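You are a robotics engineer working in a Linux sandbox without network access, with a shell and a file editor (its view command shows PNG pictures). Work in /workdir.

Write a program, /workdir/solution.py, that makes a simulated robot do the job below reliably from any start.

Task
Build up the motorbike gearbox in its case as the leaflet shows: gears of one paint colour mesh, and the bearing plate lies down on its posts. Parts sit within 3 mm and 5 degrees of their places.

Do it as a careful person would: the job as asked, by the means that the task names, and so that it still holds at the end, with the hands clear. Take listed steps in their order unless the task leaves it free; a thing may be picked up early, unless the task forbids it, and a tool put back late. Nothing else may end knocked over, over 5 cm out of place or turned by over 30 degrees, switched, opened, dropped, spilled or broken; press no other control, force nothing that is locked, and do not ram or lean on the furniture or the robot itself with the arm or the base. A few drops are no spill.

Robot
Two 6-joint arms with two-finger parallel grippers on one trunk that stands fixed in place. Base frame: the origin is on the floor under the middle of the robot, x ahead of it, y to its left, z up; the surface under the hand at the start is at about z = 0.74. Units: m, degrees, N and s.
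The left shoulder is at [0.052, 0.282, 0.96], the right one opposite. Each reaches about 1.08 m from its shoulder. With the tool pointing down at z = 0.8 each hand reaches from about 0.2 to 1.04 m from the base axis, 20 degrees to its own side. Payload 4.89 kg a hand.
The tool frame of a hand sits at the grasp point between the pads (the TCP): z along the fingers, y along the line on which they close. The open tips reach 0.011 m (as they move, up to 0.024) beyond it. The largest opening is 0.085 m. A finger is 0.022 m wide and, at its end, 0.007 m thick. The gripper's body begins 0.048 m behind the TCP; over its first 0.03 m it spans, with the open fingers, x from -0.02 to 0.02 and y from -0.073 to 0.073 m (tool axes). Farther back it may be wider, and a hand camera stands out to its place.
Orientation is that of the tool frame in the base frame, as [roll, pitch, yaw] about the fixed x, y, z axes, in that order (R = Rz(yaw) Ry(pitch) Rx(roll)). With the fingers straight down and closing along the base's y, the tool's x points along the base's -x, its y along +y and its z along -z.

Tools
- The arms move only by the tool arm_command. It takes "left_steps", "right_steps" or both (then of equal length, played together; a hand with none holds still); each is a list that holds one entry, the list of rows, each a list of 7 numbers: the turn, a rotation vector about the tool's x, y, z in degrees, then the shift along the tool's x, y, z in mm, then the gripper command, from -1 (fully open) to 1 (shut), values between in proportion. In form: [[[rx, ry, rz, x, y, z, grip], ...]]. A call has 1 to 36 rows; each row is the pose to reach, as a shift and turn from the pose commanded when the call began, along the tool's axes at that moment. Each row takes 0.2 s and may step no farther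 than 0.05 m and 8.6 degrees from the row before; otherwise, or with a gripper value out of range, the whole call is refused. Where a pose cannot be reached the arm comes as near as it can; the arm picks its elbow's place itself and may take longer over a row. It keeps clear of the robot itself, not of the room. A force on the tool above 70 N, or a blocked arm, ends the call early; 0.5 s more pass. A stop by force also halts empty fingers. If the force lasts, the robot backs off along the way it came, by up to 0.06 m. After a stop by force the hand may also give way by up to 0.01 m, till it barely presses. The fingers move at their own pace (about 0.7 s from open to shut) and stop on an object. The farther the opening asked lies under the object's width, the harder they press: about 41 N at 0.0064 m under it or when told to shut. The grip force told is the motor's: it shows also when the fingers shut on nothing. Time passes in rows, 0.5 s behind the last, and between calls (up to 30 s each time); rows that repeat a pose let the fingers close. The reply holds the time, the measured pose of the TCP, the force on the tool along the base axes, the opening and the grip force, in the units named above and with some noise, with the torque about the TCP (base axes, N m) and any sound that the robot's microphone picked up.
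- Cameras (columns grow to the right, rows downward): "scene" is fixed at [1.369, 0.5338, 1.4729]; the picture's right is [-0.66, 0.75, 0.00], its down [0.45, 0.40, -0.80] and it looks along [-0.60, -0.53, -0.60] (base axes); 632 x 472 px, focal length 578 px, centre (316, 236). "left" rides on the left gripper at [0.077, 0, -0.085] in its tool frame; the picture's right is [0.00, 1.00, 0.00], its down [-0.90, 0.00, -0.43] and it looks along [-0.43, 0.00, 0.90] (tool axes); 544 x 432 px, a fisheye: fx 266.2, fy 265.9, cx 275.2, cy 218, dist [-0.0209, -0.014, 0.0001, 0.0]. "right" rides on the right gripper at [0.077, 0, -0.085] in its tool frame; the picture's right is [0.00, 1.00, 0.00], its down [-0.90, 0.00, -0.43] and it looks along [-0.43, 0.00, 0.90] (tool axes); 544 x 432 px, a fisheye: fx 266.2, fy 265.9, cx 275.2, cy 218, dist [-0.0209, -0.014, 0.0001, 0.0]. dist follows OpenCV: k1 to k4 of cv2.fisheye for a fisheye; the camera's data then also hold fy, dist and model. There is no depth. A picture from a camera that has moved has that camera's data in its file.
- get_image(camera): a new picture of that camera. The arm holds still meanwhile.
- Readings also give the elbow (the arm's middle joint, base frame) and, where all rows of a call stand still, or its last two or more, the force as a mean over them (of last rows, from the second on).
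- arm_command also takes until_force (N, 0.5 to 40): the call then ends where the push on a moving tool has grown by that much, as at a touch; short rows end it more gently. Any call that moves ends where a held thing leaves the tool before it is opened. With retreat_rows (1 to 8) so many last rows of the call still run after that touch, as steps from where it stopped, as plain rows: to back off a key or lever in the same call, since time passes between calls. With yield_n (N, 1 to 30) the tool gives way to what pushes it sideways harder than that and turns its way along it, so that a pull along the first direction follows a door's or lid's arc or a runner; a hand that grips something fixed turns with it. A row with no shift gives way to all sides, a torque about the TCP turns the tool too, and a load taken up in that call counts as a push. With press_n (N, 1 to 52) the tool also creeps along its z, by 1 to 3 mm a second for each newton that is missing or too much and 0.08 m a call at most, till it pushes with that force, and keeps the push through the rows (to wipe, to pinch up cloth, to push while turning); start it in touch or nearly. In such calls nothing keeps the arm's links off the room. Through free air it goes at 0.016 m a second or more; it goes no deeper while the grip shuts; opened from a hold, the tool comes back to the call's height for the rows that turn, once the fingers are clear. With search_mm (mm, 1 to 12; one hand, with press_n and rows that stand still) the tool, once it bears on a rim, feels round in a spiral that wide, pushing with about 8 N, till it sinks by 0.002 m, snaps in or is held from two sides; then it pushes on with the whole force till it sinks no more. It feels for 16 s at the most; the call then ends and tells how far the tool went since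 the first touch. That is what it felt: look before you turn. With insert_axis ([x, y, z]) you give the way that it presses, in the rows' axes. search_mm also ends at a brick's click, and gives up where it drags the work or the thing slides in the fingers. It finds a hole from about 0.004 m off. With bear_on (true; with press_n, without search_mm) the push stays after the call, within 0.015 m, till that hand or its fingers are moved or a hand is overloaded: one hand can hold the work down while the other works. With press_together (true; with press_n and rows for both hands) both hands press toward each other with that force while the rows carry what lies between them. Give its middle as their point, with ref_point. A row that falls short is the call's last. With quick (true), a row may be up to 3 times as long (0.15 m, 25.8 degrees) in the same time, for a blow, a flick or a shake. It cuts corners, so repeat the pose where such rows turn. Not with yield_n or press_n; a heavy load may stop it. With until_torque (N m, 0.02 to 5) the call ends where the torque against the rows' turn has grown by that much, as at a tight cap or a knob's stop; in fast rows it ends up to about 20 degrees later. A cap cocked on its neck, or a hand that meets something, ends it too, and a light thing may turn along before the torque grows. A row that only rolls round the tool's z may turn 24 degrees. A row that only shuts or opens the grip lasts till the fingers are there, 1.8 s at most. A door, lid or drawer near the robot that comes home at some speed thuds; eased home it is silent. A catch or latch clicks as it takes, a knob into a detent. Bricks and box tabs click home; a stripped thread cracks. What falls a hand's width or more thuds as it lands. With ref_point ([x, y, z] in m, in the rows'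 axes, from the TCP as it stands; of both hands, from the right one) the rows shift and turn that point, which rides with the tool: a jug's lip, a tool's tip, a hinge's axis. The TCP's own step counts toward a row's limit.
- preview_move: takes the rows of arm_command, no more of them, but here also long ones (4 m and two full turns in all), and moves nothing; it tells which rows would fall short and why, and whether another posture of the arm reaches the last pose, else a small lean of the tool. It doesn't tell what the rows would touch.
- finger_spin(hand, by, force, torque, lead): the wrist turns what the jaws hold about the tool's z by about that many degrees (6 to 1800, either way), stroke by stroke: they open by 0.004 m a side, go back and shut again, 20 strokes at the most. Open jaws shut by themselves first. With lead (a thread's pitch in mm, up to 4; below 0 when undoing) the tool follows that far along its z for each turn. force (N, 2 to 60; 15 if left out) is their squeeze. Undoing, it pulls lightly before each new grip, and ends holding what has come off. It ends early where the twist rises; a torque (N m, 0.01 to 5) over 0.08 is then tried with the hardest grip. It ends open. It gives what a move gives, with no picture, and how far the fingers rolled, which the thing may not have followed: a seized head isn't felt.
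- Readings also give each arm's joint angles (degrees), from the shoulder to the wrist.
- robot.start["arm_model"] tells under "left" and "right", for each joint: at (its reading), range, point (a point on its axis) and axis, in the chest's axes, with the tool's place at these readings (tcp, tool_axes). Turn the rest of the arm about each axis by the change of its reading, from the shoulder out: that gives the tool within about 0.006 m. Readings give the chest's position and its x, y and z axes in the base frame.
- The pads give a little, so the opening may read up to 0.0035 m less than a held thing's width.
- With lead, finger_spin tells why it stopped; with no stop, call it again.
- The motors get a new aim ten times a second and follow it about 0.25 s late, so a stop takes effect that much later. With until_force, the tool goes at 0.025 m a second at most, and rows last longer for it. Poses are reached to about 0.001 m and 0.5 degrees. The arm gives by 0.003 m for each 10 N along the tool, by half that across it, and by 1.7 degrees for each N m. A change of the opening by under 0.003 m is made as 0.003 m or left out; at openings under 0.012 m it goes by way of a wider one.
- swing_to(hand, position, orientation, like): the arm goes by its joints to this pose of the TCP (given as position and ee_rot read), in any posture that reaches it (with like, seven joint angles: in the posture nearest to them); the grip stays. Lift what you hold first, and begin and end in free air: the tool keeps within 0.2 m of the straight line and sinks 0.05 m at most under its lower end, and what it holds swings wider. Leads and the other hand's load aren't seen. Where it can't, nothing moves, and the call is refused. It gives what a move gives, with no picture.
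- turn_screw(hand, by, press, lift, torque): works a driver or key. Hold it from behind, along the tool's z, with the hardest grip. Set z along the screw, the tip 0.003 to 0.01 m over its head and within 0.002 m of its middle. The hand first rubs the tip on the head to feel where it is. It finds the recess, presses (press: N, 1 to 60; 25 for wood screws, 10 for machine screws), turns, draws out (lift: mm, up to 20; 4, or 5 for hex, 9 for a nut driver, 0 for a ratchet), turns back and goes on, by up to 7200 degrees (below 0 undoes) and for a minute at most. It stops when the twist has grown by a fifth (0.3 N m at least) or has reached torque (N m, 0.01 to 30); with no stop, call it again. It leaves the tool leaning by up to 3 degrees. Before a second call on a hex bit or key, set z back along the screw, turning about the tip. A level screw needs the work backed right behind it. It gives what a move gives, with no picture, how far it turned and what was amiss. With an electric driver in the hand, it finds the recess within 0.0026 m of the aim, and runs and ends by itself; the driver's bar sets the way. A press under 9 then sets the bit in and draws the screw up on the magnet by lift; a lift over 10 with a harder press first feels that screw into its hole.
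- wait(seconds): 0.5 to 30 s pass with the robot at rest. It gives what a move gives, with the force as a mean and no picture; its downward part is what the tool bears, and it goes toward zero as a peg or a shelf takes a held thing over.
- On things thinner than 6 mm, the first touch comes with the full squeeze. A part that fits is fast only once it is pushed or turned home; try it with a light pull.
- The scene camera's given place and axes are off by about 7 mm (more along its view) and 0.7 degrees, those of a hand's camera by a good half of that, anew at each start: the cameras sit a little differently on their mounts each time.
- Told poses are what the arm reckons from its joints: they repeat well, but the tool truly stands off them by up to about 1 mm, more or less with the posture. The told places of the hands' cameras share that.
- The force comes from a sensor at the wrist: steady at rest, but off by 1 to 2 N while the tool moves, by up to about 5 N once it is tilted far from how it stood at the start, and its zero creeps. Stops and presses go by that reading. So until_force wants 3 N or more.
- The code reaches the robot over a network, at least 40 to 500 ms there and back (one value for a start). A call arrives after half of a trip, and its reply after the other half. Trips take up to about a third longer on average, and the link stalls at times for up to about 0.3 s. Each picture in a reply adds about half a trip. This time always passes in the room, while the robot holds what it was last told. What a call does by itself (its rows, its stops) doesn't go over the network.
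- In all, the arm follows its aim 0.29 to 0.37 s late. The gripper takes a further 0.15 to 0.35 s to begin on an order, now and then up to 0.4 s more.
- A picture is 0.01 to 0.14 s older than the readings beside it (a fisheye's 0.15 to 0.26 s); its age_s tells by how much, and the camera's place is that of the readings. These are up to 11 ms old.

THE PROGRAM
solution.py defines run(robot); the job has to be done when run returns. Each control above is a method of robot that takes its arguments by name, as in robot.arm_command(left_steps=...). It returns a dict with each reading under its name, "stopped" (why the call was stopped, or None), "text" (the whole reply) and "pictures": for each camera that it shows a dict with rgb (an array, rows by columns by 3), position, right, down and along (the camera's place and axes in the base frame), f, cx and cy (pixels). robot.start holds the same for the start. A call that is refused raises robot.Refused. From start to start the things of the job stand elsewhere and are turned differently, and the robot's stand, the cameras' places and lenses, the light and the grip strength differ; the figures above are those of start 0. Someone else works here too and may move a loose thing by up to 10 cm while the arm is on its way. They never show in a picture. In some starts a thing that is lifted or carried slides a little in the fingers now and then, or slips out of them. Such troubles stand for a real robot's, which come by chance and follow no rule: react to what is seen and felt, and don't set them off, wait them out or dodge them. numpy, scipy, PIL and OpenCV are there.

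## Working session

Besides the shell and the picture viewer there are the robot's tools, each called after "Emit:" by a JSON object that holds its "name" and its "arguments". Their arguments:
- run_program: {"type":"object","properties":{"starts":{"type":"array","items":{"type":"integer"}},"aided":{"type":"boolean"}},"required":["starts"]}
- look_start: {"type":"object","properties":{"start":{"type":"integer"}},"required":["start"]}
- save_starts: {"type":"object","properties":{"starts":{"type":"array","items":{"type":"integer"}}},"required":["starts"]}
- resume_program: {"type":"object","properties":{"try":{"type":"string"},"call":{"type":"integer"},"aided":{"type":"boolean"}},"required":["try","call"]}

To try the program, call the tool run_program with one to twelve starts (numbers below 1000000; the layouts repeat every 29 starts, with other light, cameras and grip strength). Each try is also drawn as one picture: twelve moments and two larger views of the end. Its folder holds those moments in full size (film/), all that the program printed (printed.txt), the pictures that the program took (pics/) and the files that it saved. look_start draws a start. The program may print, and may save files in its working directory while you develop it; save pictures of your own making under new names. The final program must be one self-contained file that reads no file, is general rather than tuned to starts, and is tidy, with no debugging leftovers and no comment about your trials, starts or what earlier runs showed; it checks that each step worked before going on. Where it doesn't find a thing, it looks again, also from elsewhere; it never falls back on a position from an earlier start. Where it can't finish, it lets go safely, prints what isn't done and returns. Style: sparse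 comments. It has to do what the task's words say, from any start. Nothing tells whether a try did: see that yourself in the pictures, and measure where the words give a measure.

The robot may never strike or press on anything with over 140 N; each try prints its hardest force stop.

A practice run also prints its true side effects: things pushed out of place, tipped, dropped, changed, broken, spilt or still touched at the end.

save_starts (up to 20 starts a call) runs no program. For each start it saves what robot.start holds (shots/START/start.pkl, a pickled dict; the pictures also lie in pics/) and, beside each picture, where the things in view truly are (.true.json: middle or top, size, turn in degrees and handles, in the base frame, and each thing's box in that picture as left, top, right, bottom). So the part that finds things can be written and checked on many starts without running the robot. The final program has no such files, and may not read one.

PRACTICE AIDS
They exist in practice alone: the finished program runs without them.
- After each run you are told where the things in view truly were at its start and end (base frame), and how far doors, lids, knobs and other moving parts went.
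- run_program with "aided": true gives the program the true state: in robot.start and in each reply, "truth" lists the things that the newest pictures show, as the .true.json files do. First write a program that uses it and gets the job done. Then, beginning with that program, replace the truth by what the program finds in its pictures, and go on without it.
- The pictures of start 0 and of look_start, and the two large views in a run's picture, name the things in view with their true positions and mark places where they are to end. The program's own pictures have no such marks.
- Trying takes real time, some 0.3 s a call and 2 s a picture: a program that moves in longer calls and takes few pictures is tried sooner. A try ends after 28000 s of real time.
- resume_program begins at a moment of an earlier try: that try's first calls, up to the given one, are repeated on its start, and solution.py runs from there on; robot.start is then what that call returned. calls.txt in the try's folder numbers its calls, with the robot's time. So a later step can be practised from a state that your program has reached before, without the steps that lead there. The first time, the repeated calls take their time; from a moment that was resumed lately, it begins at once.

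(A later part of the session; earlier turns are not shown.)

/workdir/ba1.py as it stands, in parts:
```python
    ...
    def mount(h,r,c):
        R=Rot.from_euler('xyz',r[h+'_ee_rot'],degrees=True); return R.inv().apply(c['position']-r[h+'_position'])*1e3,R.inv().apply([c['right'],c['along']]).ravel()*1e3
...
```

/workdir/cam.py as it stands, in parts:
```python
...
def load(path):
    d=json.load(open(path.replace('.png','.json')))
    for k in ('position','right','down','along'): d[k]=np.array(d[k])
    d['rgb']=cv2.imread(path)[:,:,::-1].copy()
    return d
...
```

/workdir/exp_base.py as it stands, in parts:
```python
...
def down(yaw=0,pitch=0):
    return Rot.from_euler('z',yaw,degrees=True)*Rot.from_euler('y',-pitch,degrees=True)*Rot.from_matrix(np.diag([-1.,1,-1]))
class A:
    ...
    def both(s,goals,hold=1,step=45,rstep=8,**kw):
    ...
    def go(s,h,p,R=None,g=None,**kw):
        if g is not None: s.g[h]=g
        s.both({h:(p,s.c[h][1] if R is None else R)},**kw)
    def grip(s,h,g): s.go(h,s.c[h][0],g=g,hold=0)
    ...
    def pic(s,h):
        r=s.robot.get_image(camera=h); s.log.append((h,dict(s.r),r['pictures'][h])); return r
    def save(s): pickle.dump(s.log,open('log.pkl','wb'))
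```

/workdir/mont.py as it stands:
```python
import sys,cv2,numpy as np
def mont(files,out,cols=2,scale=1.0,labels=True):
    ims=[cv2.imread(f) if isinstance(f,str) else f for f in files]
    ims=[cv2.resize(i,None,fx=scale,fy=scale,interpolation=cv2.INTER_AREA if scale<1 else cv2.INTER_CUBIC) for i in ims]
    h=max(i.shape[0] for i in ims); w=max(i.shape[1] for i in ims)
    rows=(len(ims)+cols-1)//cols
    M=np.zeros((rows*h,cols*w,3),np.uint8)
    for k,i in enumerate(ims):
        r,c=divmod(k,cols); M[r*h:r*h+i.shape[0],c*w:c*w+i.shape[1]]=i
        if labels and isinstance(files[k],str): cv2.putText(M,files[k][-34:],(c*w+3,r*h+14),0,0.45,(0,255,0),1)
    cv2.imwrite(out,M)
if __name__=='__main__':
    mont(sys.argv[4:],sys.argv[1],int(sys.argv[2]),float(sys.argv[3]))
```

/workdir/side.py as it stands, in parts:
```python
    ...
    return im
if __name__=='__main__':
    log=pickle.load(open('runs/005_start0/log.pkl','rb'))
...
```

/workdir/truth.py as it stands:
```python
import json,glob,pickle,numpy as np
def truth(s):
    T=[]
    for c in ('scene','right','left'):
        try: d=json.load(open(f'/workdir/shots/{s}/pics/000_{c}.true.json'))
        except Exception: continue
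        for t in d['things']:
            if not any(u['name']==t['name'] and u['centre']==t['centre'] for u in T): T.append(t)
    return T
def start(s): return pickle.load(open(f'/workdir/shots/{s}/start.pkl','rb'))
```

View /workdir/v/a.png

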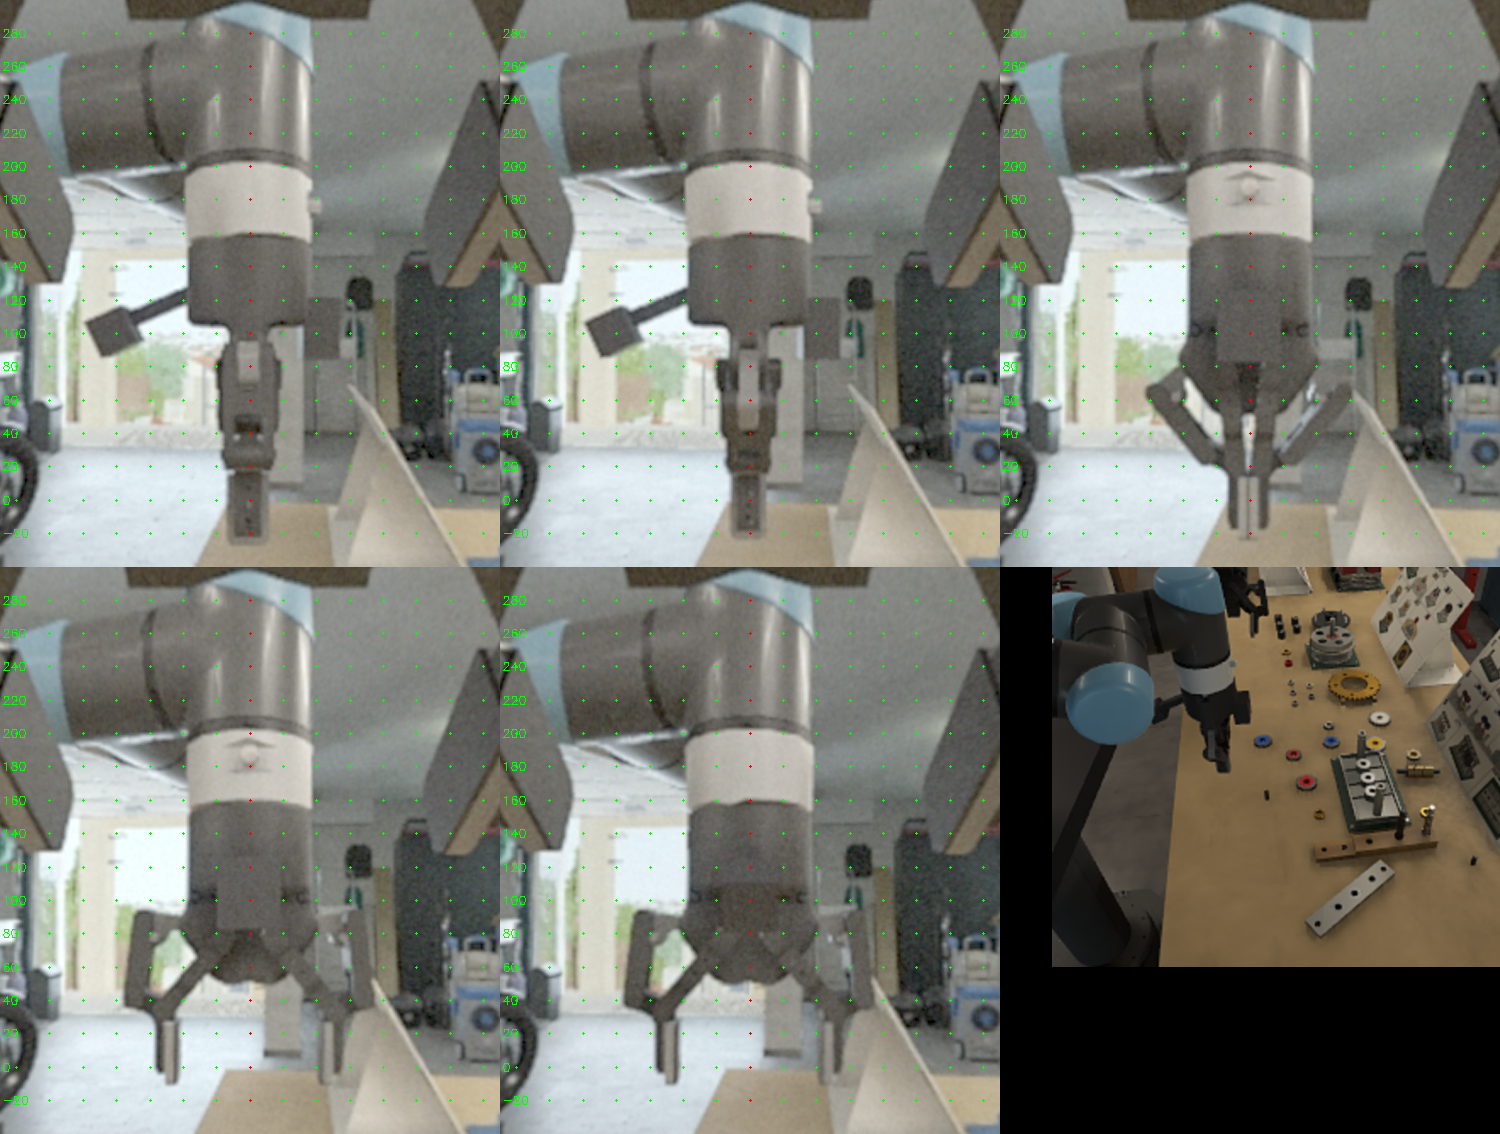

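```bash
cd /workdir
mkdir -p src; cat > src/p1_view.py <<'E'
"""Builds up the motorbike gearbox in its case, in the order of the leaflet."""
import cv2
import numpy as np
from scipy import ndimage
from scipy.optimize import least_squares
from scipy.spatial.transform import Rotation

MM = 1e-3
UP = np.array([0.0, 0.0, 1.0])
HANDS = ('left', 'right')
TABLE = 0.74


def unit(v):
    return v / np.linalg.norm(v, axis=-1, keepdims=True)


def heading(angle):
    """Level unit vectors at these angles (degrees)."""
    a = np.radians(angle)
    return np.stack([np.cos(a), np.sin(a), np.zeros_like(a)], -1)


def bearing(v):
    return np.degrees(np.arctan2(v[..., 1], v[..., 0]))


def wrap(angle, period=360.0):
    return (angle + period / 2) % period - period / 2


def at_height(p, z):
    return np.array([p[0], p[1], z])


def apart(p, q):
    """Level distance."""
    d = np.asarray(p)[..., :2] - np.asarray(q)[..., :2]
    return np.hypot(d[..., 0], d[..., 1])


def ramp(x, low, high):
    return np.clip((x - low) / (high - low), 0, 1)


def around(n):
    return heading(np.arange(n) * 360.0 / n)


class View:
    """A picture with its camera, and its colours measured against those of the bench."""

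    def __init__(self, picture, tint=None):
        self.picture = picture
        self.fisheye = picture.get('model') == 'fisheye'
        self.focal = np.array([picture['f'], picture.get('fy', picture['f'])])
        self.middle = np.array([picture['cx'], picture['cy']])
        u, _, v = np.linalg.svd(np.array([picture[k] for k in ('right', 'down', 'along')]).T)
        self.told_axes, self.told_place = u @ v, np.array(picture['position'], float)
        self.remount(np.zeros(6))

        rgb = np.asarray(picture['rgb'], np.float32)
        self.grey = rgb.mean(2)
        log = np.log(cv2.GaussianBlur(rgb, (0, 0), 0.7) + 4)
        red, blue = log[..., 0] - log[..., 1], log[..., 2] - log[..., 1]
        light = log.mean(2)
        tan = (red > 0.04) & (red < 0.3) & (blue < -0.2) & (blue > -0.55) & (light > 3.8)
        self.tint = tint or (float(np.median(red[tan])), float(np.median(blue[tan])))
        self.red = red - self.tint[0] + 0.14
        self.blue = blue - self.tint[1] - 0.26
        self.light = light - float(np.median(light[tan]))
        off = np.hypot((self.red - 0.135) / 0.075, (self.blue + 0.255) / 0.135)
        self.bench = ramp(off, 1.35, 0.85) * ramp(self.light, -1.25, -0.9)
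        self.plain = ramp(np.hypot(self.red / 0.09, (self.blue + 0.01) / 0.13), 1.4, 0.8)
        self.clear = self.free_of_fingers(rgb.shape[:2])

    def free_of_fingers(self, shape):
        mask = np.ones(shape, np.float32)
        if self.fisheye:
            mask[:] = 0
            cv2.circle(mask, (shape[1] // 2, shape[0] // 2), 262, 1.0, -1)
            half = np.array([(0, 432), (-272, 432), (-272, 330), (-205, 305), (-155, 298), (-118, 244),
                             (-74, 244), (-68, 290), (-76, 345), (-60, 356), (0, 356)])
            for side in (1, -1):
                cv2.fillPoly(mask, [np.int32(half * (side, 1) + (shape[1] // 2, 0))], 0.0)
        return mask

    def remount(self, mount):
        """mount: the camera's shift (mm) and turn (degrees) from where it is told to be."""
        self.place = self.told_place + self.told_axes @ mount[:3] * MM
        self.axes = self.told_axes @ Rotation.from_rotvec(mount[3:], degrees=True).as_matrix()
        return self

    def bend(self, angle):
        k, a = self.picture['dist'], angle * angle
        return 1 + a * (k[0] + a * (k[1] + a * (k[2] + a * k[3])))

    def pixel(self, points):
        q = (np.asarray(points) - self.place) @ self.axes
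        if self.fisheye:
            r = np.hypot(q[..., 0], q[..., 1]) + 1e-12
            angle = np.minimum(np.arctan2(r, q[..., 2]), 1.5)
            scale = angle * self.bend(angle) / r
        else:
            scale = 1 / np.maximum(q[..., 2], 1e-3)
        return q[..., :2] * scale[..., None] * self.focal + self.middle

    def ray(self, pixels):
        q = (np.asarray(pixels, float) - self.middle) / self.focal
        r = np.hypot(q[..., 0], q[..., 1]) + 1e-12
        angle = np.arctan(r)
        if self.fisheye:
            for _ in range(8):
                angle = r / self.bend(angle)
        d = np.concatenate([q * (np.sin(angle) / r)[..., None], np.cos(angle)[..., None]], -1)
        return d @ self.axes.T

    def onto(self, pixels, z):
        d = self.ray(pixels)
        return self.place + d * ((z - self.place[2]) / d[..., 2])[..., None]

    def read(self, points, *layers):
        """The named layers where these points show; zero outside the picture."""
        uv = self.pixel(points).astype(np.float32)
        shape, count = uv.shape[:-1], uv.size // 2
        uv = np.resize(uv, (count // 1000 + 1, 1000, 2))
        values = [cv2.remap(np.asarray(getattr(self, name), np.float32), uv, None, cv2.INTER_LINEAR)
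                  .ravel()[:count].reshape(shape) for name in layers]
        return values[0] if len(values) == 1 else values
E
cat > t1.py <<'E'
exec(open('src/p1_view.py').read())
from truth import *
from mont import mont
ims=[]
for s,h in ((0,'right'),(12,'right'),(6,'left'),(16,'scene'),(26,'left'),(21,'right')):
    v=View(start(s)['pictures'][h]);print(v.tint)
    ims.append(v.picture['rgb'][:,:,::-1].copy()); ims.append(np.uint8(np.dstack([v.plain*255,v.bench*200,(1-v.clear)*120])))
mont(ims,'v/a.png',4,0.8)
E
python3 t1.py
```

```text
(0.14130353927612305, -0.3293149471282959)
(0.07919931411743164, -0.355143666267395)
(0.16992855072021484, -0.3776845932006836)
(0.147705078125, -0.3078422546386719)
(0.19604253768920898, -0.3422822952270508)
(0.144439697265625, -0.3413424491882324)
```

View /workdir/v/a.png

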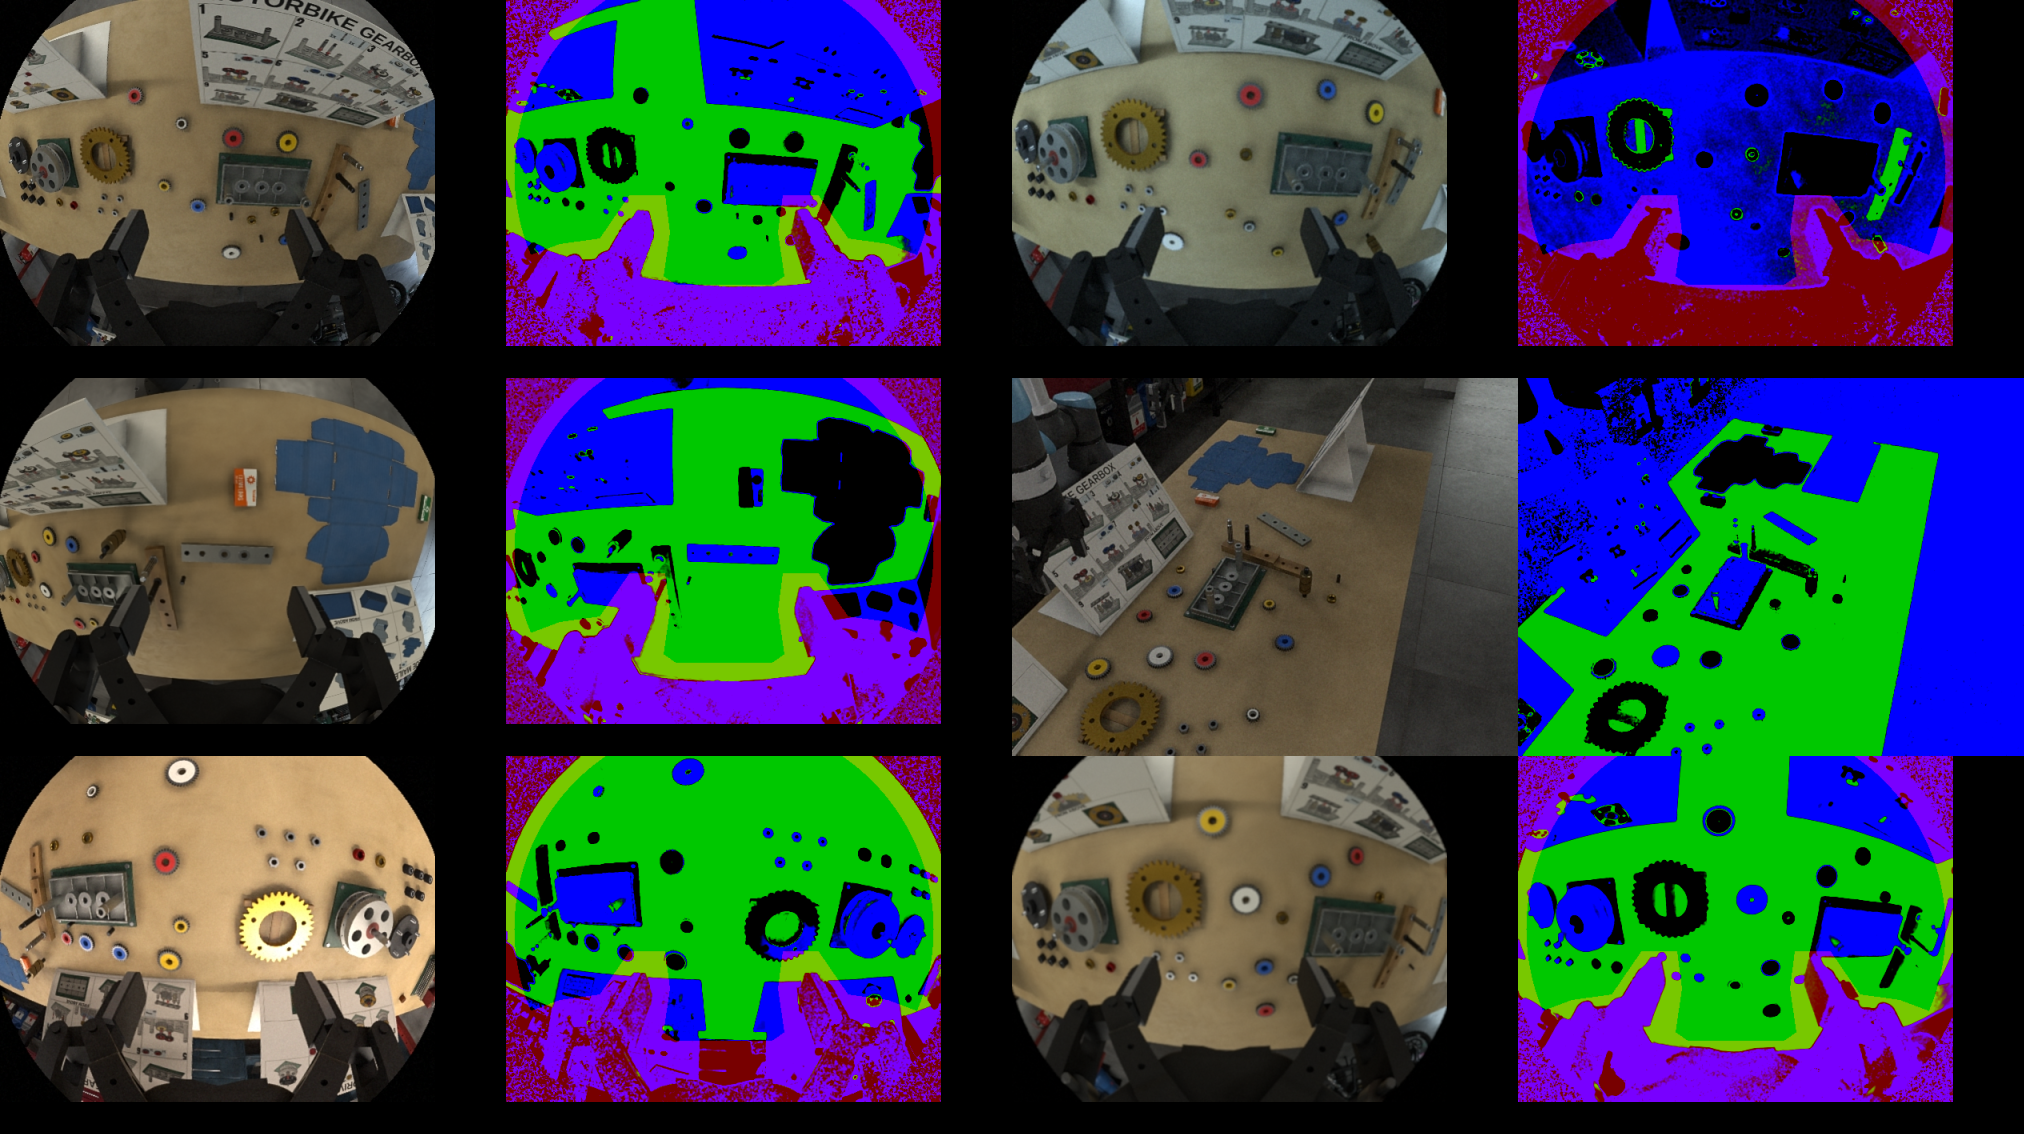

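```bash
cd /workdir; python3 - <<'E'
s=open('src/p1_view.py').read()
a=s.index("        rgb = np.asarray(picture['rgb']"); b=s.index("    def free_of_fingers")
s=s[:a]+'''        rgb = np.asarray(picture['rgb'], np.float32)
        self.grey = rgb.mean(2)
        self.clear = self.free_of_fingers(rgb.shape[:2])
        log = np.log(cv2.GaussianBlur(rgb, (0, 0), 0.7) + 4)
        red, blue, light = log[..., 0] - log[..., 1], log[..., 2] - log[..., 1], log.mean(2)
        lit = (self.clear > 0) & (light > np.percentile(light, 90) - 0.8)
        self.tint, level = self.bench_colour(red[lit], blue[lit], light[lit], tint)
        self.red = red - self.tint[0] + 0.14
        self.blue = blue - self.tint[1] - 0.26
        self.light = light - level
        off = np.hypot((self.red - 0.135) / 0.075, (self.blue + 0.255) / 0.135)
        self.bench = ramp(off, 1.35, 0.85) * ramp(self.light, -1.25, -0.9)
        self.plain = ramp(np.hypot(self.red / 0.09, (self.blue + 0.01) / 0.13), 1.4, 0.8)

    @staticmethod
    def bench_colour(red, blue, light, tint):
        """The bench is the warmest of the colours that fill much of the picture."""
        if tint is None:
            count, rs, bs = np.histogram2d(red, blue, (60, 60), ((-0.2, 0.4), (-0.8, 0.4)))
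            count = ndimage.gaussian_filter(count, 1.5)
            peaks = np.argwhere((count == ndimage.maximum_filter(count, 7)) & (count > 0.15 * count.max()))
            tint = max(((rs[i], bs[j]) for i, j in peaks), key=lambda t: t[0] - t[1])
        level = np.median(light)
        for _ in range(2):
            near = (abs(red - tint[0]) < 0.06) & (abs(blue - tint[1]) < 0.11)
            if near.sum() > 2000:
                tint, level = (np.median(red[near]), np.median(blue[near])), np.median(light[near])
        return (float(tint[0]), float(tint[1])), float(level)

'''+s[b:]
open('src/p1_view.py','w').write(s)
E
cat > lay.py <<'E'
exec(open('src/p1_view.py').read())
from truth import *
import time
from scipy.optimize import minimize
class Chart:
    def __init__(self, views, low, high, step):
        self.views, self.low, self.step = views, np.array(low[:2]), step
        x, y = np.meshgrid(*(np.arange(low[k], high[k], step) for k in (0, 1)), indexing='ij')
        self.points = np.stack([x, y, np.zeros_like(x)], -1)
    def stack(self, z, *layers):
        return np.array([v.read(self.points + z * UP, 'clear', *layers) for v in self.views]).swapaxes(0, 1)
    def sweep(self, terms, angles):
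        reach = int(max(apart(p, (0, 0)).max() for _, p, _ in terms) / self.step) + 2
        best, turn = np.full(self.points.shape[:2], -9, np.float32), np.zeros(self.points.shape[:2])
        for angle in angles:
            score = 0
            for layer, points, weight in terms:
                q = points[:, :1] * heading(angle)[:2] + points[:, 1:2] * heading(angle + 90)[:2]
                kernel = np.zeros((2 * reach + 1,) * 2, np.float32)
                np.add.at(kernel, tuple(np.int32(np.round(q / self.step) + reach).T), weight / len(points))
                score = score + cv2.filter2D(np.float32(layer), -1, kernel, borderType=cv2.BORDER_CONSTANT)
            turn[score > best] = angle
            best = np.maximum(best, score)
        return best, turn
    def peaks(self, score, least, spacing):
        tops = np.argwhere((score > least) & (score == ndimage.maximum_filter(score, int(spacing / self.step) * 2 + 1)))
        return sorted(map(tuple, tops), key=lambda i: -score[i])
def patch(xs, ys):
    return np.stack(np.meshgrid(xs, ys), -1).reshape(-1, 2)
def boards(views):
    chart = Chart(views, (0.1, -1.1), (1.4, 1.1), 0.005)
    ys = np.arange(-0.2, 0.201, 0.005); terms=[]
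    for z in (0.0, 0.08, 0.16, 0.25):
        clear, bench, plain, light = chart.stack(TABLE + z, 'bench', 'plain', 'light')
        free = (clear * bench).max(0)
        white = (clear * plain * ramp(light,-1,-.5)).sum(0) / (clear.sum(0) + 0.2)
        x = -z * np.tan(np.radians(30))
        terms.append((white - 3 * free, patch([x - 0.005] if z else np.arange(-0.17, -0.004, 0.015), ys), 0.25))
        terms.append((free, patch([x + 0.012] if z else [0.01,0.02], ys), 0.1 if z else 0.4))
        terms.append((free, patch([x,x-.01] if z else np.arange(-0.17, 0, 0.01), [-0.22, 0.22]), 0.1 if z else 0.3))
    score, turn = chart.sweep(terms, np.arange(-180, 180, 3))
    return [(chart.points[i][:2].round(3), turn[i], round(float(score[i]),2)) for i in chart.peaks(score, 0.8, 0.25)]
def case(views):
    chart = Chart(views, (0.3, -0.6), (1.15, 0.6), 0.003)
    def mean(z,f):
        clear,red,blue,light,bench,plain=chart.stack(z,'red','blue','light','bench','plain')
        return (clear*f(red,blue,light,bench,plain)).sum(0)/(clear.sum(0)+.2)
    green=mean(.748,lambda r,b,l,t,p:ramp(r,-.06,-.16)*ramp(b,.12,.02)); grey=mean(.76,lambda r,b,l,t,p:p); free=mean(.742,lambda r,b,l,t,p:t)
    X=np.arange(-.1,.101,.003);Y=np.arange(-.055,.056,.003)
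    terms=[(green,np.r_[patch(X,[-.059,-.056,.056,.059]),patch([-.106,.106],Y)],1.),(grey,patch(X[2:-2],Y[4:-4]),.5),(free,np.r_[patch(X,[-.072,.072]),patch([-.118,.118],Y)],.5)]
    score, turn = chart.sweep(terms, np.arange(0, 180, 2))
    return [(chart.points[i][:2].round(3), turn[i], round(float(score[i]),2)) for i in chart.peaks(score, 0.7, 0.1)]
if __name__=='__main__':
  out={}
  for s in range(29):
    d=start(s);t=time.time();V=[View(d['pictures'][h]) for h in('left','right','scene')]
    b=boards(V);c=case(V);out[s]=(b,c)
    f=lambda L:' '.join('(%.3f %.3f %d %.2f)'%(*p,a,q) for p,a,q in L)
    print(s,f(b[:4]),'| case',f(c[:2]),round(time.time()-t,1))
  pickle.dump(out,open('lay.pkl','wb'))
E
python3 lay.py
```

```text
0 (0.520 -0.005 -6 1.53) (0.475 -0.600 0 1.32) (0.760 0.650 177 1.15) (1.115 -0.055 177 1.02) | case (0.687 -0.063 86 1.06) (0.492 0.114 90 0.71) 7.9
1 (0.940 0.020 -174 1.33) (0.280 0.305 6 1.12) (0.850 0.560 -171 1.11) (0.600 -0.755 -174 1.07) | case (0.735 -0.024 94 1.01) (0.975 -0.087 96 0.77) 7.8
2 (0.590 -0.150 -3 1.80) (0.575 -0.705 3 1.20) (1.160 -0.895 -174 1.14) | case (0.798 -0.156 86 1.18) (0.534 -0.045 86 0.71) 7.8
3 (0.520 -0.090 -9 1.54) (1.030 0.610 -6 1.37) (1.175 -0.040 174 0.98) | case (0.735 -0.096 84 1.40) (0.912 0.423 174 0.72) 8.0
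4 (0.960 0.025 -168 1.44) (0.870 0.580 -171 1.20) (0.640 -0.730 -174 1.16) (0.375 0.160 6 0.96) | case (0.759 0.015 98 1.06) (1.044 -0.075 102 0.73) 7.8
5 (0.575 0.050 0 1.57) (0.970 0.825 0 1.31) (1.145 0.025 -180 1.13) (0.585 -0.525 -3 1.13) | case (0.765 0.075 90 1.25) (0.744 -0.510 84 0.81) 7.9
6 (0.515 -0.085 -3 1.61) (0.560 -0.630 3 1.29) (1.135 -0.075 174 1.18) (0.730 0.640 -180 0.85) | case (0.723 -0.057 90 1.15) (0.447 -0.495 6 0.74) 7.9
7 (0.585 0.030 -3 1.59) (0.815 0.695 -180 1.36) (0.575 -0.590 0 1.16) (1.185 -0.100 -174 1.06) | case (0.774 -0.015 88 1.33) (0.483 -0.117 6 0.72) 7.5
8 (0.860 -0.000 -177 1.35) (0.620 -0.785 0 1.23) (1.050 -0.695 -6 1.00) (0.835 0.555 -174 0.90) | case (0.660 -0.018 90 1.14) (0.894 -0.132 94 0.81) 7.5
9 (0.915 0.065 177 1.57) (0.940 0.660 177 1.14) (0.665 -0.580 -3 1.01) (0.330 0.395 -3 0.97) | case (0.720 0.099 88 1.22) (0.966 -0.060 84 0.73) 7.6
10 (0.525 -0.055 -3 1.53) (0.550 -0.710 0 1.11) (1.105 -0.290 -180 0.94) | case (0.732 -0.156 88 1.19) (0.462 0.060 84 0.71) 7.7
11 (0.625 -0.050 6 1.88) (0.650 -0.625 3 1.36) (1.230 -0.185 -177 1.04) (0.805 0.630 -177 0.90) | case (0.825 -0.063 92 1.03) (0.510 0.093 6 0.73) 8.0
12 (0.500 -0.195 -3 1.49) (1.100 -0.195 177 1.03) (0.775 0.605 -180 0.85) | case (0.720 -0.108 86 1.24) (0.429 -0.012 176 0.73) 8.0
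13 (0.940 0.045 -180 1.48) (0.635 -0.780 -174 1.04) (0.880 0.560 -165 1.02) (0.340 0.315 9 0.94) | case (0.759 -0.030 96 1.18) (0.987 0.435 4 0.72) 7.6
14 (0.590 -0.810 -3 1.37) (0.845 -0.185 -177 1.35) | case (0.660 -0.063 86 1.15) (0.750 0.510 176 0.73) 7.4
15 (0.870 0.120 -171 1.54) (0.790 0.750 -177 1.30) (0.740 -0.595 6 1.24) (0.255 0.500 9 0.85) | case (0.672 0.117 96 1.13) (0.909 0.024 98 0.75) 7.5
16 (0.515 0.005 -6 1.68) (0.960 0.740 -3 1.33) (1.165 0.275 177 1.23) (1.165 0.280 177 1.23) | case (0.720 0.021 88 1.30) (0.720 -0.558 178 0.76) 7.6
17 (0.925 0.090 171 1.25) (0.325 0.320 -3 1.14) (0.935 0.605 177 0.92) (0.660 -0.645 -3 0.86) | case (0.717 0.048 86 1.28) (0.558 -0.507 174 0.75) 7.6
18 (0.595 0.010 6 1.76) (0.960 0.670 3 1.39) (0.615 -0.660 0 1.15) (1.180 0.040 -177 0.83) | case (0.786 -0.066 92 1.36) (0.507 -0.495 6 0.73) 7.8
19 (0.945 0.050 -180 1.48) (0.750 -0.700 3 1.44) (0.335 0.115 0 1.00) | case (0.738 0.033 90 1.08) (0.630 -0.525 0 0.76) 7.8
20 (0.575 -0.015 0 1.57) (0.815 0.580 -177 1.16) (0.585 -0.695 0 1.00) | case (0.795 -0.132 90 1.00) (0.495 -0.534 6 0.71) 7.5
21 (0.595 -0.130 -6 1.69) (0.580 -0.725 0 1.29) (1.175 -0.165 177 0.94) | case (0.789 -0.153 88 1.14) (0.510 0.042 6 0.74) 7.5
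22 (0.520 -0.040 6 1.50) (1.145 -0.055 174 1.20) (0.575 -0.605 9 1.15) (0.710 0.670 -177 0.94) | case (0.732 -0.048 94 1.17) (0.477 -0.483 4 0.75) 7.4
23 (0.510 0.085 3 1.60) (0.730 0.765 -177 1.29) (1.145 0.035 -180 1.00) (0.560 -0.525 -3 0.95) | case (0.732 0.066 90 1.11) (0.753 -0.516 0 0.86) 7.3
24 (0.840 0.205 -171 1.12) (0.730 -0.610 9 1.10) (0.835 0.650 -168 1.09) | case (0.681 0.108 96 1.13) (0.606 -0.456 0 0.70) 7.3
25 (0.570 -0.075 -3 1.78) (0.580 -0.630 -3 1.28) (1.185 -0.265 177 1.18) (0.825 0.650 177 1.00) | case (0.783 -0.072 88 1.20) (0.477 -0.492 8 0.73) 7.2
26 (0.455 -0.595 177 1.28) (0.895 0.135 177 1.25) (0.275 -0.160 6 1.13) (0.950 -0.580 -45 0.98) | case (0.696 0.117 86 1.15) (0.537 -0.435 172 0.73) 7.5
27 (0.520 0.030 6 1.42) (0.535 -0.605 0 1.23) (1.095 -0.070 -177 1.19) (0.705 0.685 -177 0.97) | case (0.708 -0.012 92 1.29) (0.441 -0.444 0 0.75) 7.5
28 (0.520 -0.045 0 1.61) (0.960 0.650 -3 1.23) (1.115 -0.110 168 1.00) (0.495 -0.585 -6 0.87) | case (0.711 -0.045 86 1.40) (0.867 0.477 170 0.71) 7.2
```

```bash
cd /workdir; cat > feas.py <<'E'
exec(open('src/p1_view.py').read())
from truth import *
def frame(yaw,lean):
    yaw,lean=np.broadcast_arrays(np.array(yaw,float),np.array(lean,float))
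    f=heading(yaw);c,s=np.cos(np.radians(lean))[...,None],np.sin(np.radians(lean))[...,None]
    z=f*s-UP*c;y=heading(yaw+90);return np.stack([np.cross(y,z),y,z],-1)
def arm(hand,P,R):
    s=1 if hand=='left' else -1;B=np.array([.06,.42*s,.96]);z=R[...,2]
    W=P-.242*z;d=W-B;rho=np.hypot(d[...,0],d[...,1]);phi=bearing(d)+s*np.degrees(np.arcsin(.134/rho))
    u,m=heading(phi),heading(phi+90);n=-s*m;a5=unit(np.cross(z,m));W1=W-.1*a5-.134*n
    r=((W1-B)*u).sum(-1);h=(W1-B)[...,2];D=np.hypot(r,h)
    el=np.arctan2(h,r)+np.arccos(np.clip((.425**2+D**2-.392**2)/(2*.425*D),-1,1))
    E=B+.425*(u*np.cos(el)[...,None]+UP*np.sin(el)[...,None])
    S=[(B+(E-B)*t+.138*n,.05) for t in np.linspace(.4,1,10)]+[(E+t*n,.058) for t in (.02,.06,.1,.15)]+[(E+(W1-E)*t+.007*n,.04) for t in np.linspace(0,1,14)]+[(W1+t*n,.042) for t in(0,.045,.09,.134)]+[(W+t*z,.04) for t in(-.03,0,.05,.1,.14)]
    return D,np.stack([p for p,_ in S],-2),np.array([r for _,r in S])
def boarddist(b,P):
    q=P-at_height(b[0],TABLE);x=q@heading(b[1]);y=q@heading(b[1]+90);z=q[...,2]
    def seg(a,c):
        a,c=np.array(a),np.array(c);d=c-a;t=np.clip(((x-a[0])*d[0]+(z-a[1])*d[1])/(d@d),0,1);return np.hypot(x-a[0]-t*d[0],z-a[1]-t*d[1])
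    d=np.minimum(seg((0,0),(-.15,.264)),seg((-.18,0),(-.15,.264)))
    inside=(x<-z*.15/.264)&(x>-.18+z*.03/.264)
    return np.hypot(np.where(inside,0,d),np.maximum(abs(y)-.21,0))
if __name__=='__main__':
  L=pickle.load(open('lay.pkl','rb'))
  for s in range(29):
    b,c=L[s];c=c[0][0];b=min(b,key=lambda x:apart(x[0],c));f=b[1]
    ctr=at_height(c,0)+heading(f+90)*.05;ctr=ctr+heading(f)*((at_height(b[0],0)-ctr)@heading(f))
    Bs=[(ctr,f),(ctr-heading(f+90)*.615+heading(f)*.005,f)]
    o=[]
    items=[(t['name'],np.array(t['centre'])) for t in truth(s)]+[('CASE',at_height(c,.88))]
    for n,p in items:
        if 'shaft' in n: p=at_height(p,.85)
        elif 'drum' in n and p[2]>.78: p=at_height(p,.83)
        elif n!='CASE': p=at_height(p,.745)
        res=[]
        for h in HANDS:
            Y,Le=np.meshgrid(np.arange(-100,101,10.),np.arange(0,66,5.))
            R=frame(Y,Le);P=p-R[...,2]*.018
            D,S,r=arm(h,P,R);cl=np.min([(boarddist(b,S)-r).min(-1) for b in Bs],0);cl=np.where(D<.812,cl,-1)
            ok=cl>.012
            res.append((int(Le[ok].min()) if ok.any() else 99,cl.max()))
        if n=='CASE': o.append('CASE L%d R%d'%(res[0][0],res[1][0]))
        elif min(res)[0]>0:
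            k=min(res);o.append('%s:%s'%(''.join(w[:3] for w in n.split()),k[0] if k[0]<99 else 'X%.0f'%(max(res[0][1],res[1][1])*1e3)))
    print(s,'near' if abs(f)<90 else 'far ',' '.join(o))
E
python3 feas.py
```

```text
0 near firoutgea:5 fouinpgea:5 CASE L0 R0
1 far  CASE L0 R0
2 near seldru:10 firinpgea:5 CASE L10 R0
3 near firinpgea:10 thrcol:55 CASE L0 R0
4 far  casdow:5 CASE L0 R0
5 near secinpgea:15 thioutgea:X4 fououtgea:25 thrcol:10 CASE L0 R0
6 near firinpgea:10 fououtgea:10 CASE L0 R0
7 near seldru:5 firoutgea:25 thioutgea:25 fououtgea:10 thrcol:10 casdow:10 CASE L0 R0
8 far  CASE L0 R0
9 far  CASE L0 R0
10 near thiinpgea:10 thioutgea:20 fououtgea:5 CASE L0 R0
11 near firinpgea:25 secinpgea:20 secoutgea:20 thioutgea:20 thrcol:X-18 CASE L5 R0
12 near seldru:5 secinpgea:15 casdow:10 CASE L0 R0
13 far  CASE L0 R0
14 far  thiinpgea:30 CASE L0 R0
15 far  CASE L0 R0
16 near seldru:5 casdow:20 thrcol:25 CASE L0 R0
17 far  CASE L0 R0
18 near secinpgea:15 thioutgea:40 fououtgea:5 thrcol:5 CASE L0 R0
19 far  CASE L0 R0
20 near secinpgea:5 thioutgea:15 thrcol:5 CASE L5 R0
21 near seldru:5 secoutgea:15 thioutgea:15 casdow:X-58 CASE L10 R0
22 near firinpgea:15 casdow:10 CASE L0 R0
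23 near secinpgea:15 casdow:10 CASE L0 R0
24 far  CASE L0 R0
25 near secinpgea:10 thioutgea:30 thrcol:20 CASE L0 R0
26 far  CASE L0 R0
27 near secoutgea:10 thioutgea:20 thrcol:15 CASE L0 R0
28 near firinpgea:5 casdow:5 thrcol:55 CASE L0 R0/workdir/feas.py:9: RuntimeWarning: invalid value encountered in arcsin
  W=P-.242*z;d=W-B;rho=np.hypot(d[...,0],d[...,1]);phi=bearing(d)+s*np.degrees(np.arcsin(.134/rho))
```

```bash
cd /workdir
cat exp_base.py - > solution.py <<'E'
def tip(gap): return (24.2-(57.2-np.sqrt(57.2**2-((gap-12)/2)**2)))*1e-3
def G(gap): return 1-2*gap/85
H={'p1':(.68393,-.15268),'d':(.6863,-.12084),'i':(.68975,-.07504),'o':(.69266,-.03399),'p2':(.6962,.01483)}
def run(robot):
    a=A(robot); a.quiet=True
    T=robot.start['truth']
    def where(n,k=0): return [t for t in T if t['name']==n][k]['centre'][:2]
    def tr(h,*names):
        r=a.pic(h); print('   truth',[(t['name'],t['centre'],t['yaw'],t['tilt']) for t in r['truth'] if t['name'] in names])
    def st(h,m): print(m,np.array(a.r[h+'_position'])*1e3,a.r[h+'_contact_force'],a.r[h+'_torque'],a.r[h+'_finger_gap'],a.r[h+'_grip_force'],a.r['time_s'],[l for l in a.r['text'].split('\n') if 'sound' in l or 'hear' in l])
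    def pick(h,xy,z,yaw,w,up):
        a.go(h,[*a.c[h][0][:2],max(a.c[h][0][2],up)]); a.go(h,[*xy,up],down(yaw),g=G(min(85,w+16)))
        a.go(h,[*xy,z+.04]); a.pic(h)
        a.go(h,[*xy,z],step=20); a.grip(h,1); st(h,'grasp'); a.pic(h)
        a.go(h,[*xy,up],step=25,hold=3); st(h,'lifted')
    def put(h,xy,z0,z1,yaw,w,up,*names,F=8):
        a.go(h,[*xy,up],down(yaw)); a.go(h,[*xy,z0]); tr(h,*names)
        a.go(h,[*xy,z1],step=5,until_force=F,hold=0); st(h,'down %.1f'%(z1*1e3)); tr(h,*names)
    def rel(h,w,up,*names):
        a.grip(h,G(w+10)); st(h,'open'); a.go(h,[*a.c[h][0][:2],up],step=25); tr(h,*names)
    a.both({'right':([.5,-.4,1.1],down()),'left':([.64,.2,1.05],down())})
    for n,k in(('output shaft','o'),('input shaft','i')):
        pick('left',where(n),.822,-8,13,.95); put('left',H[k],.856,.824,-94.2,13,.95,n); rel('left',13,.95,n)
    a.go('left',[.65,.2,1.1],down());a.go('left',[.45,.5,1.1],down())
    a.go('right',[.68,-.2,1.05])
    for lev,(big,small) in enumerate(((('second output gear',54,'o'),('second input gear',34,'i')),(('third output gear',49,'o'),('third input gear',39,'i')))):
        for n,w,k in(big,small):
            z=.744+tip(w); off=z-.74; seat=.775+.012*lev
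            pick('right',where(n),z,0,w,.91)
            put('right',H[k],.856+off,max(seat+off-.001,.8045),85.8,w,.91,big[0],small[0])
            if a.r['stopped'] and a.c['right'][0][2]>seat+off+.005:
                for d in (3,6,9,12,15,18):
                    p=a.c['right'][0]; a.go('right',p+[0,0,.002]); a.go('right',p+[0,0,.002],down(85.8+d-9))
                    a.go('right',[*p[:2],max(seat+off-.001,.8045)],step=5,until_force=8,hold=0); st('right','turn %d'%d); tr('right',big[0],small[0])
                    if a.c['right'][0][2]<seat+off+.005: break
            rel('right',w,.91,big[0],small[0])
    a.save()
E
```

```text
(no output)
```

Emit:
{"name": "run_program", "arguments": {"starts": [0], "aided": true}}

```text
start 0: the program ran to its end; ended at 197 s after 100 calls; force stops 0; side effects: none; picture: runs/007_start0/film.png
truly, at the start (base frame, m): input shaft middle [0.61, 0.133, 0.795], turned 82.0 degrees; output shaft middle [0.664, 0.125, 0.795], turned 82.0 degrees; selector drum middle [0.921, 0.174, 0.789], turned -124.0 degrees; first input gear middle [0.545, -0.251, 0.746], turned -178.0 degrees; first output gear middle [0.925, -0.139, 0.746], turned 167.0 degrees; second input gear middle [0.697, -0.306, 0.746], turned 141.0 degrees; second output gear middle [0.588, -0.018, 0.746], turned -135.0 degrees; third input gear middle [0.476, -0.354, 0.746], turned -78.0 degrees; third output gear middle [0.58, -0.141, 0.746], turned 57.0 degrees; fourth input gear middle [0.879, 0.021, 0.746], turned 153.0 degrees; fourth output gear middle [0.754, -0.227, 0.746], turned 151.0 degrees; thrust collar middle [0.777, -0.027, 0.745], turned -24.0 degrees; case dowel middle [0.865, -0.056, 0.753], turned 180.0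 degrees; thrust collar middle [0.802, -0.088, 0.745], turned -178.0 degrees; case dowel middle [0.784, -0.143, 0.753], turned -119.0 degrees; bearing plate middle [0.782, 0.272, 0.745], turned 20.0 degrees
truly, at the end (base frame, m): input shaft middle [0.69, -0.075, 0.801], turned -4.0 degrees; output shaft middle [0.693, -0.034, 0.801], turned -5.0 degrees; selector drum middle [0.921, 0.174, 0.789], turned -124.0 degrees; first input gear middle [0.545, -0.251, 0.746], turned -178.0 degrees; first output gear middle [0.925, -0.139, 0.746], turned 167.0 degrees; second input gear middle [0.69, -0.075, 0.783], turned -134.0 degrees; second output gear middle [0.693, -0.034, 0.783], turned -50.0 degrees; third input gear middle [0.69, -0.074, 0.795], turned 8.0 degrees; third output gear middle [0.692, -0.033, 0.795], turned 144.0 degrees; fourth input gear middle [0.879, 0.021, 0.746], turned 153.0 degrees; fourth output gear middle [0.754, -0.227, 0.746], turned 151.0 degrees; thrust collar middle [0.777, -0.027, 0.745], turned -24.0 degrees; case dowel middle [0.865, -0.056, 0.753], turned 180.0 degrees; thrust collar middle [0.802, -0.088, 0.745], turned -178.0 degrees; case dowel middle [0.784, -0.143, 0.753], turned -119.0 degrees; bearing plate middle [0.782, 0.272, 0.745], turned 20.0 degrees
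, 0.01] 0.0644 0.1 98.5 []
   truth [('second input gear', [0.697, -0.306, 0.746], 141.0, 0), ('second output gear', [0.693, -0.034, 0.783], -49.0, 0)]
grasp [ 696.  -306.7  766.8] [-0.2, -0.8, 0.5] [0.1, -0.04, 0.01] 0.0333 40.6 113.7 []
lifted [ 696.2 -306.6  909.3] [-0.9, -1.2, -0.1] [0.16, -0.11, 0.0] 0.0333 40.9 117.4 []
   truth [('second input gear', [0.689, -0.075, 0.862], -134.0, 0), ('second output gear', [0.693, -0.034, 0.783], -49.0, 0)]
down 804.5 [689.3 -75.6 803.7] [-0.6, -0.5, 0.6] [0.07, -0.07, 0.01] 0.0333 40.7 127.7 []
   truth [('second input gear', [0.689, -0.075, 0.783], -134.0, 0), ('second output gear', [0.693, -0.034, 0.783], -50.0, 0)]
open [689.3 -75.6 803.8] [-0.6, -0.6, 0.9] [0.08, -0.09, 0.01] 0.0439 0.1 130.2 []
   truth [('second input gear', [0.689, -0.075, 0.783], -134.0, 0), ('second output gear', [0.693, -0.034, 0.783], -50.0, 0)]
grasp [ 579.2 -141.4  764.6] [-0.8, -1.2, 1.0] [0.17, -0.12, 0.01] 0.0488 40.5 146.0 []
lifted [ 579.1 -141.4  909.1] [-1.0, -1.3, -0.7] [0.18, -0.13, 0.0] 0.0488 39.9 149.8 []
   truth [('third input gear', [0.476, -0.354, 0.746], -78.0, 0), ('third output gear', [0.692, -0.033, 0.862], 143.0, 0)]
down 811.1 [692.1 -34.7 813.4] [-0.2, -2.1, 6.0] [-0.06, 0.03, 0.01] 0.0488 40.7 159.6 []
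   truth [('third input gear', [0.476, -0.354, 0.746], -78.0, 0), ('third output gear', [0.692, -0.033, 0.795], 143.0, 0)]
open [692.2 -34.7 813.4] [-0.1, -0.2, 0.1] [0.03, 0.01, 0.0] 0.0591 0.0 162.5 []
   truth [('third input gear', [0.476, -0.354, 0.746], -78.0, 0), ('third output gear', [0.692, -0.033, 0.795], 143.0, 0)]
grasp [ 475.2 -354.2  766.9] [-0.8, -0.1, 1.0] [-0.01, -0.09, 0.01] 0.0389 40.6 177.7 []
lifted [ 475.2 -354.8  909.9] [-1.4, -0.1, -1.0] [0.01, -0.19, -0.01] 0.0389 40.9 181.4 []
   truth [('third input gear', [0.689, -0.074, 0.861], 8.0, 0), ('third output gear', [0.692, -0.033, 0.795], 143.0, 0)]
go r [689.75 -75.04 812.58] [-0.45 -0.46  3.42] [-0.1   0.01  0.1 ] [-0.8, -0.5, 1.4] 0.0389 40.5 stopped in row 14 (right hand): the force on the tool changed by as much as was asked; the
down 812.6 [689.3 -75.5 816. ] [-0.8, -0.5, 1.4] [0.04, -0.14, 0.01] 0.0389 40.5 191.4 []
   truth [('third input gear', [0.689, -0.074, 0.795], 8.0, 0), ('third output gear', [0.692, -0.033, 0.795], 144.0, 0)]
open [689.3 -75.5 815.9] [-0.6, -0.5, 0.6] [0.05, -0.06, 0.01] 0.0495 0.1 194.0 []
   truth [('third input gear', [0.69, -0.074, 0.795], 8.0, 0), ('third output gear', [0.692, -0.033, 0.795], 144.0, 0)]
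```

```bash
cd /workdir; cut -c1-220 runs/007_start0/printed.txt | head -32; python3 -c "
from mont import mont
import glob
f=sorted(glob.glob('runs/007_start0/pics/*_left.png'))[1:]
g=sorted(glob.glob('runs/007_start0/pics/*_right.png'))[1:]
mont([f[1],f[2],f[7],f[9],g[1],g[2],g[3],g[4],g[7],g[8],g[17],g[19]],'v/a.png',4,0.92)
"
```

```text
grasp [663.7 125.4 822.1] [-0.1, 1.5, 0.6] [-0.22, 0.0, -0.01] 0.0139 40.6 12.4 []
lifted [663.7 125.1 950. ] [0.6, -0.4, -1.8] [0.06, 0.12, -0.03] 0.0139 40.6 16.1 []
   truth [('output shaft', [0.693, -0.034, 0.829], -5.0, 0)]
go l [692.66 -33.99 824.  ] [0.24 0.29 3.9 ] [-0.09  0.11 -0.  ] [-0.2, 1.1, 2.0] 0.0139 40.0 stopped in row 7 (left hand): the force on the tool changed by as much as was asked; the c
down 824.0 [692.9 -33.7 827.9] [-0.2, 1.1, 2.0] [-0.08, 0.04, 0.02] 0.0139 40.0 25.1 []
   truth [('output shaft', [0.693, -0.034, 0.801], -5.0, 0)]
open [692.9 -33.7 827.9] [0.0, 0.8, 1.7] [-0.11, 0.01, 0.01] 0.0228 0.0 27.7 []
   truth [('output shaft', [0.693, -0.034, 0.801], -5.0, 0)]
grasp [609.2 132.8 822.9] [0.4, 1.5, 1.8] [-0.14, 0.05, -0.01] 0.0139 40.6 42.3 []
lifted [609.6 132.7 950.3] [-0.2, 0.1, -0.6] [-0.01, -0.02, -0.01] 0.0139 41.2 46.0 []
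   truth [('input shaft', [0.689, -0.076, 0.829], -4.0, 1)]
go l [689.75 -75.04 824.  ] [-0.45  0.14  4.4 ] [ 0.09 -0.21 -0.  ] [-0.5, 0.6, 1.7] 0.0139 40.6 stopped in row 7 (left hand): the force on the tool changed by as much as was asked; the c
down 824.0 [689.3 -74.9 828.4] [-0.5, 0.6, 1.7] [-0.06, -0.08, 0.01] 0.0139 40.6 55.0 []
   truth [('input shaft', [0.689, -0.075, 0.801], -4.0, 1)]
open [689.3 -74.9 828.4] [-0.8, 0.5, 0.9] [-0.06, -0.09, 0.0] 0.0228 0.1 57.5 []
   truth [('input shaft', [0.69, -0.075, 0.801], -4.0, 0)]
grasp [586.9 -19.  763.6] [0.1, -0.5, 1.2] [0.02, 0.02, 0.02] 0.0541 40.4 82.0 []
lifted [586.7 -18.5 909.3] [0.1, -0.2, -1.4] [0.02, 0.01, 0.01] 0.0541 40.8 85.7 []
   truth [('second input gear', [0.697, -0.306, 0.746], 141.0, 0), ('second output gear', [0.692, -0.033, 0.862], -49.0, 0)]
down 804.5 [692.  -34.7 803.7] [0.1, 0.1, -0.5] [-0.1, -0.05, 0.01] 0.0541 40.8 96.0 []
   truth [('second input gear', [0.697, -0.306, 0.746], 141.0, 0), ('second output gear', [0.692, -0.033, 0.786], -49.0, 0)]
open [691.9 -34.  803.8] [-0.5, -0.2, 0.0] [0.02, -0.07, 0.01] 0.0644 0.1 98.5 []
   truth [('second input gear', [0.697, -0.306, 0.746], 141.0, 0), ('second output gear', [0.693, -0.034, 0.783], -49.0, 0)]
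grasp [ 696.  -306.7  766.8] [-0.2, -0.8, 0.5] [0.1, -0.04, 0.01] 0.0333 40.6 113.7 []
lifted [ 696.2 -306.6  909.3] [-0.9, -1.2, -0.1] [0.16, -0.11, 0.0] 0.0333 40.9 117.4 []
   truth [('second input gear', [0.689, -0.075, 0.862], -134.0, 0), ('second output gear', [0.693, -0.034, 0.783], -49.0, 0)]
down 804.5 [689.3 -75.6 803.7] [-0.6, -0.5, 0.6] [0.07, -0.07, 0.01] 0.0333 40.7 127.7 []
   truth [('second input gear', [0.689, -0.075, 0.783], -134.0, 0), ('second output gear', [0.693, -0.034, 0.783], -50.0, 0)]
open [689.3 -75.6 803.8] [-0.6, -0.6, 0.9] [0.08, -0.09, 0.01] 0.0439 0.1 130.2 []
   truth [('second input gear', [0.689, -0.075, 0.783], -134.0, 0), ('second output gear', [0.693, -0.034, 0.783], -50.0, 0)]
grasp [ 579.2 -141.4  764.6] [-0.8, -1.2, 1.0] [0.17, -0.12, 0.01] 0.0488 40.5 146.0 []
lifted [ 579.1 -141.4  909.1] [-1.0, -1.3, -0.7] [0.18, -0.13, 0.0] 0.0488 39.9 149.8 []
```

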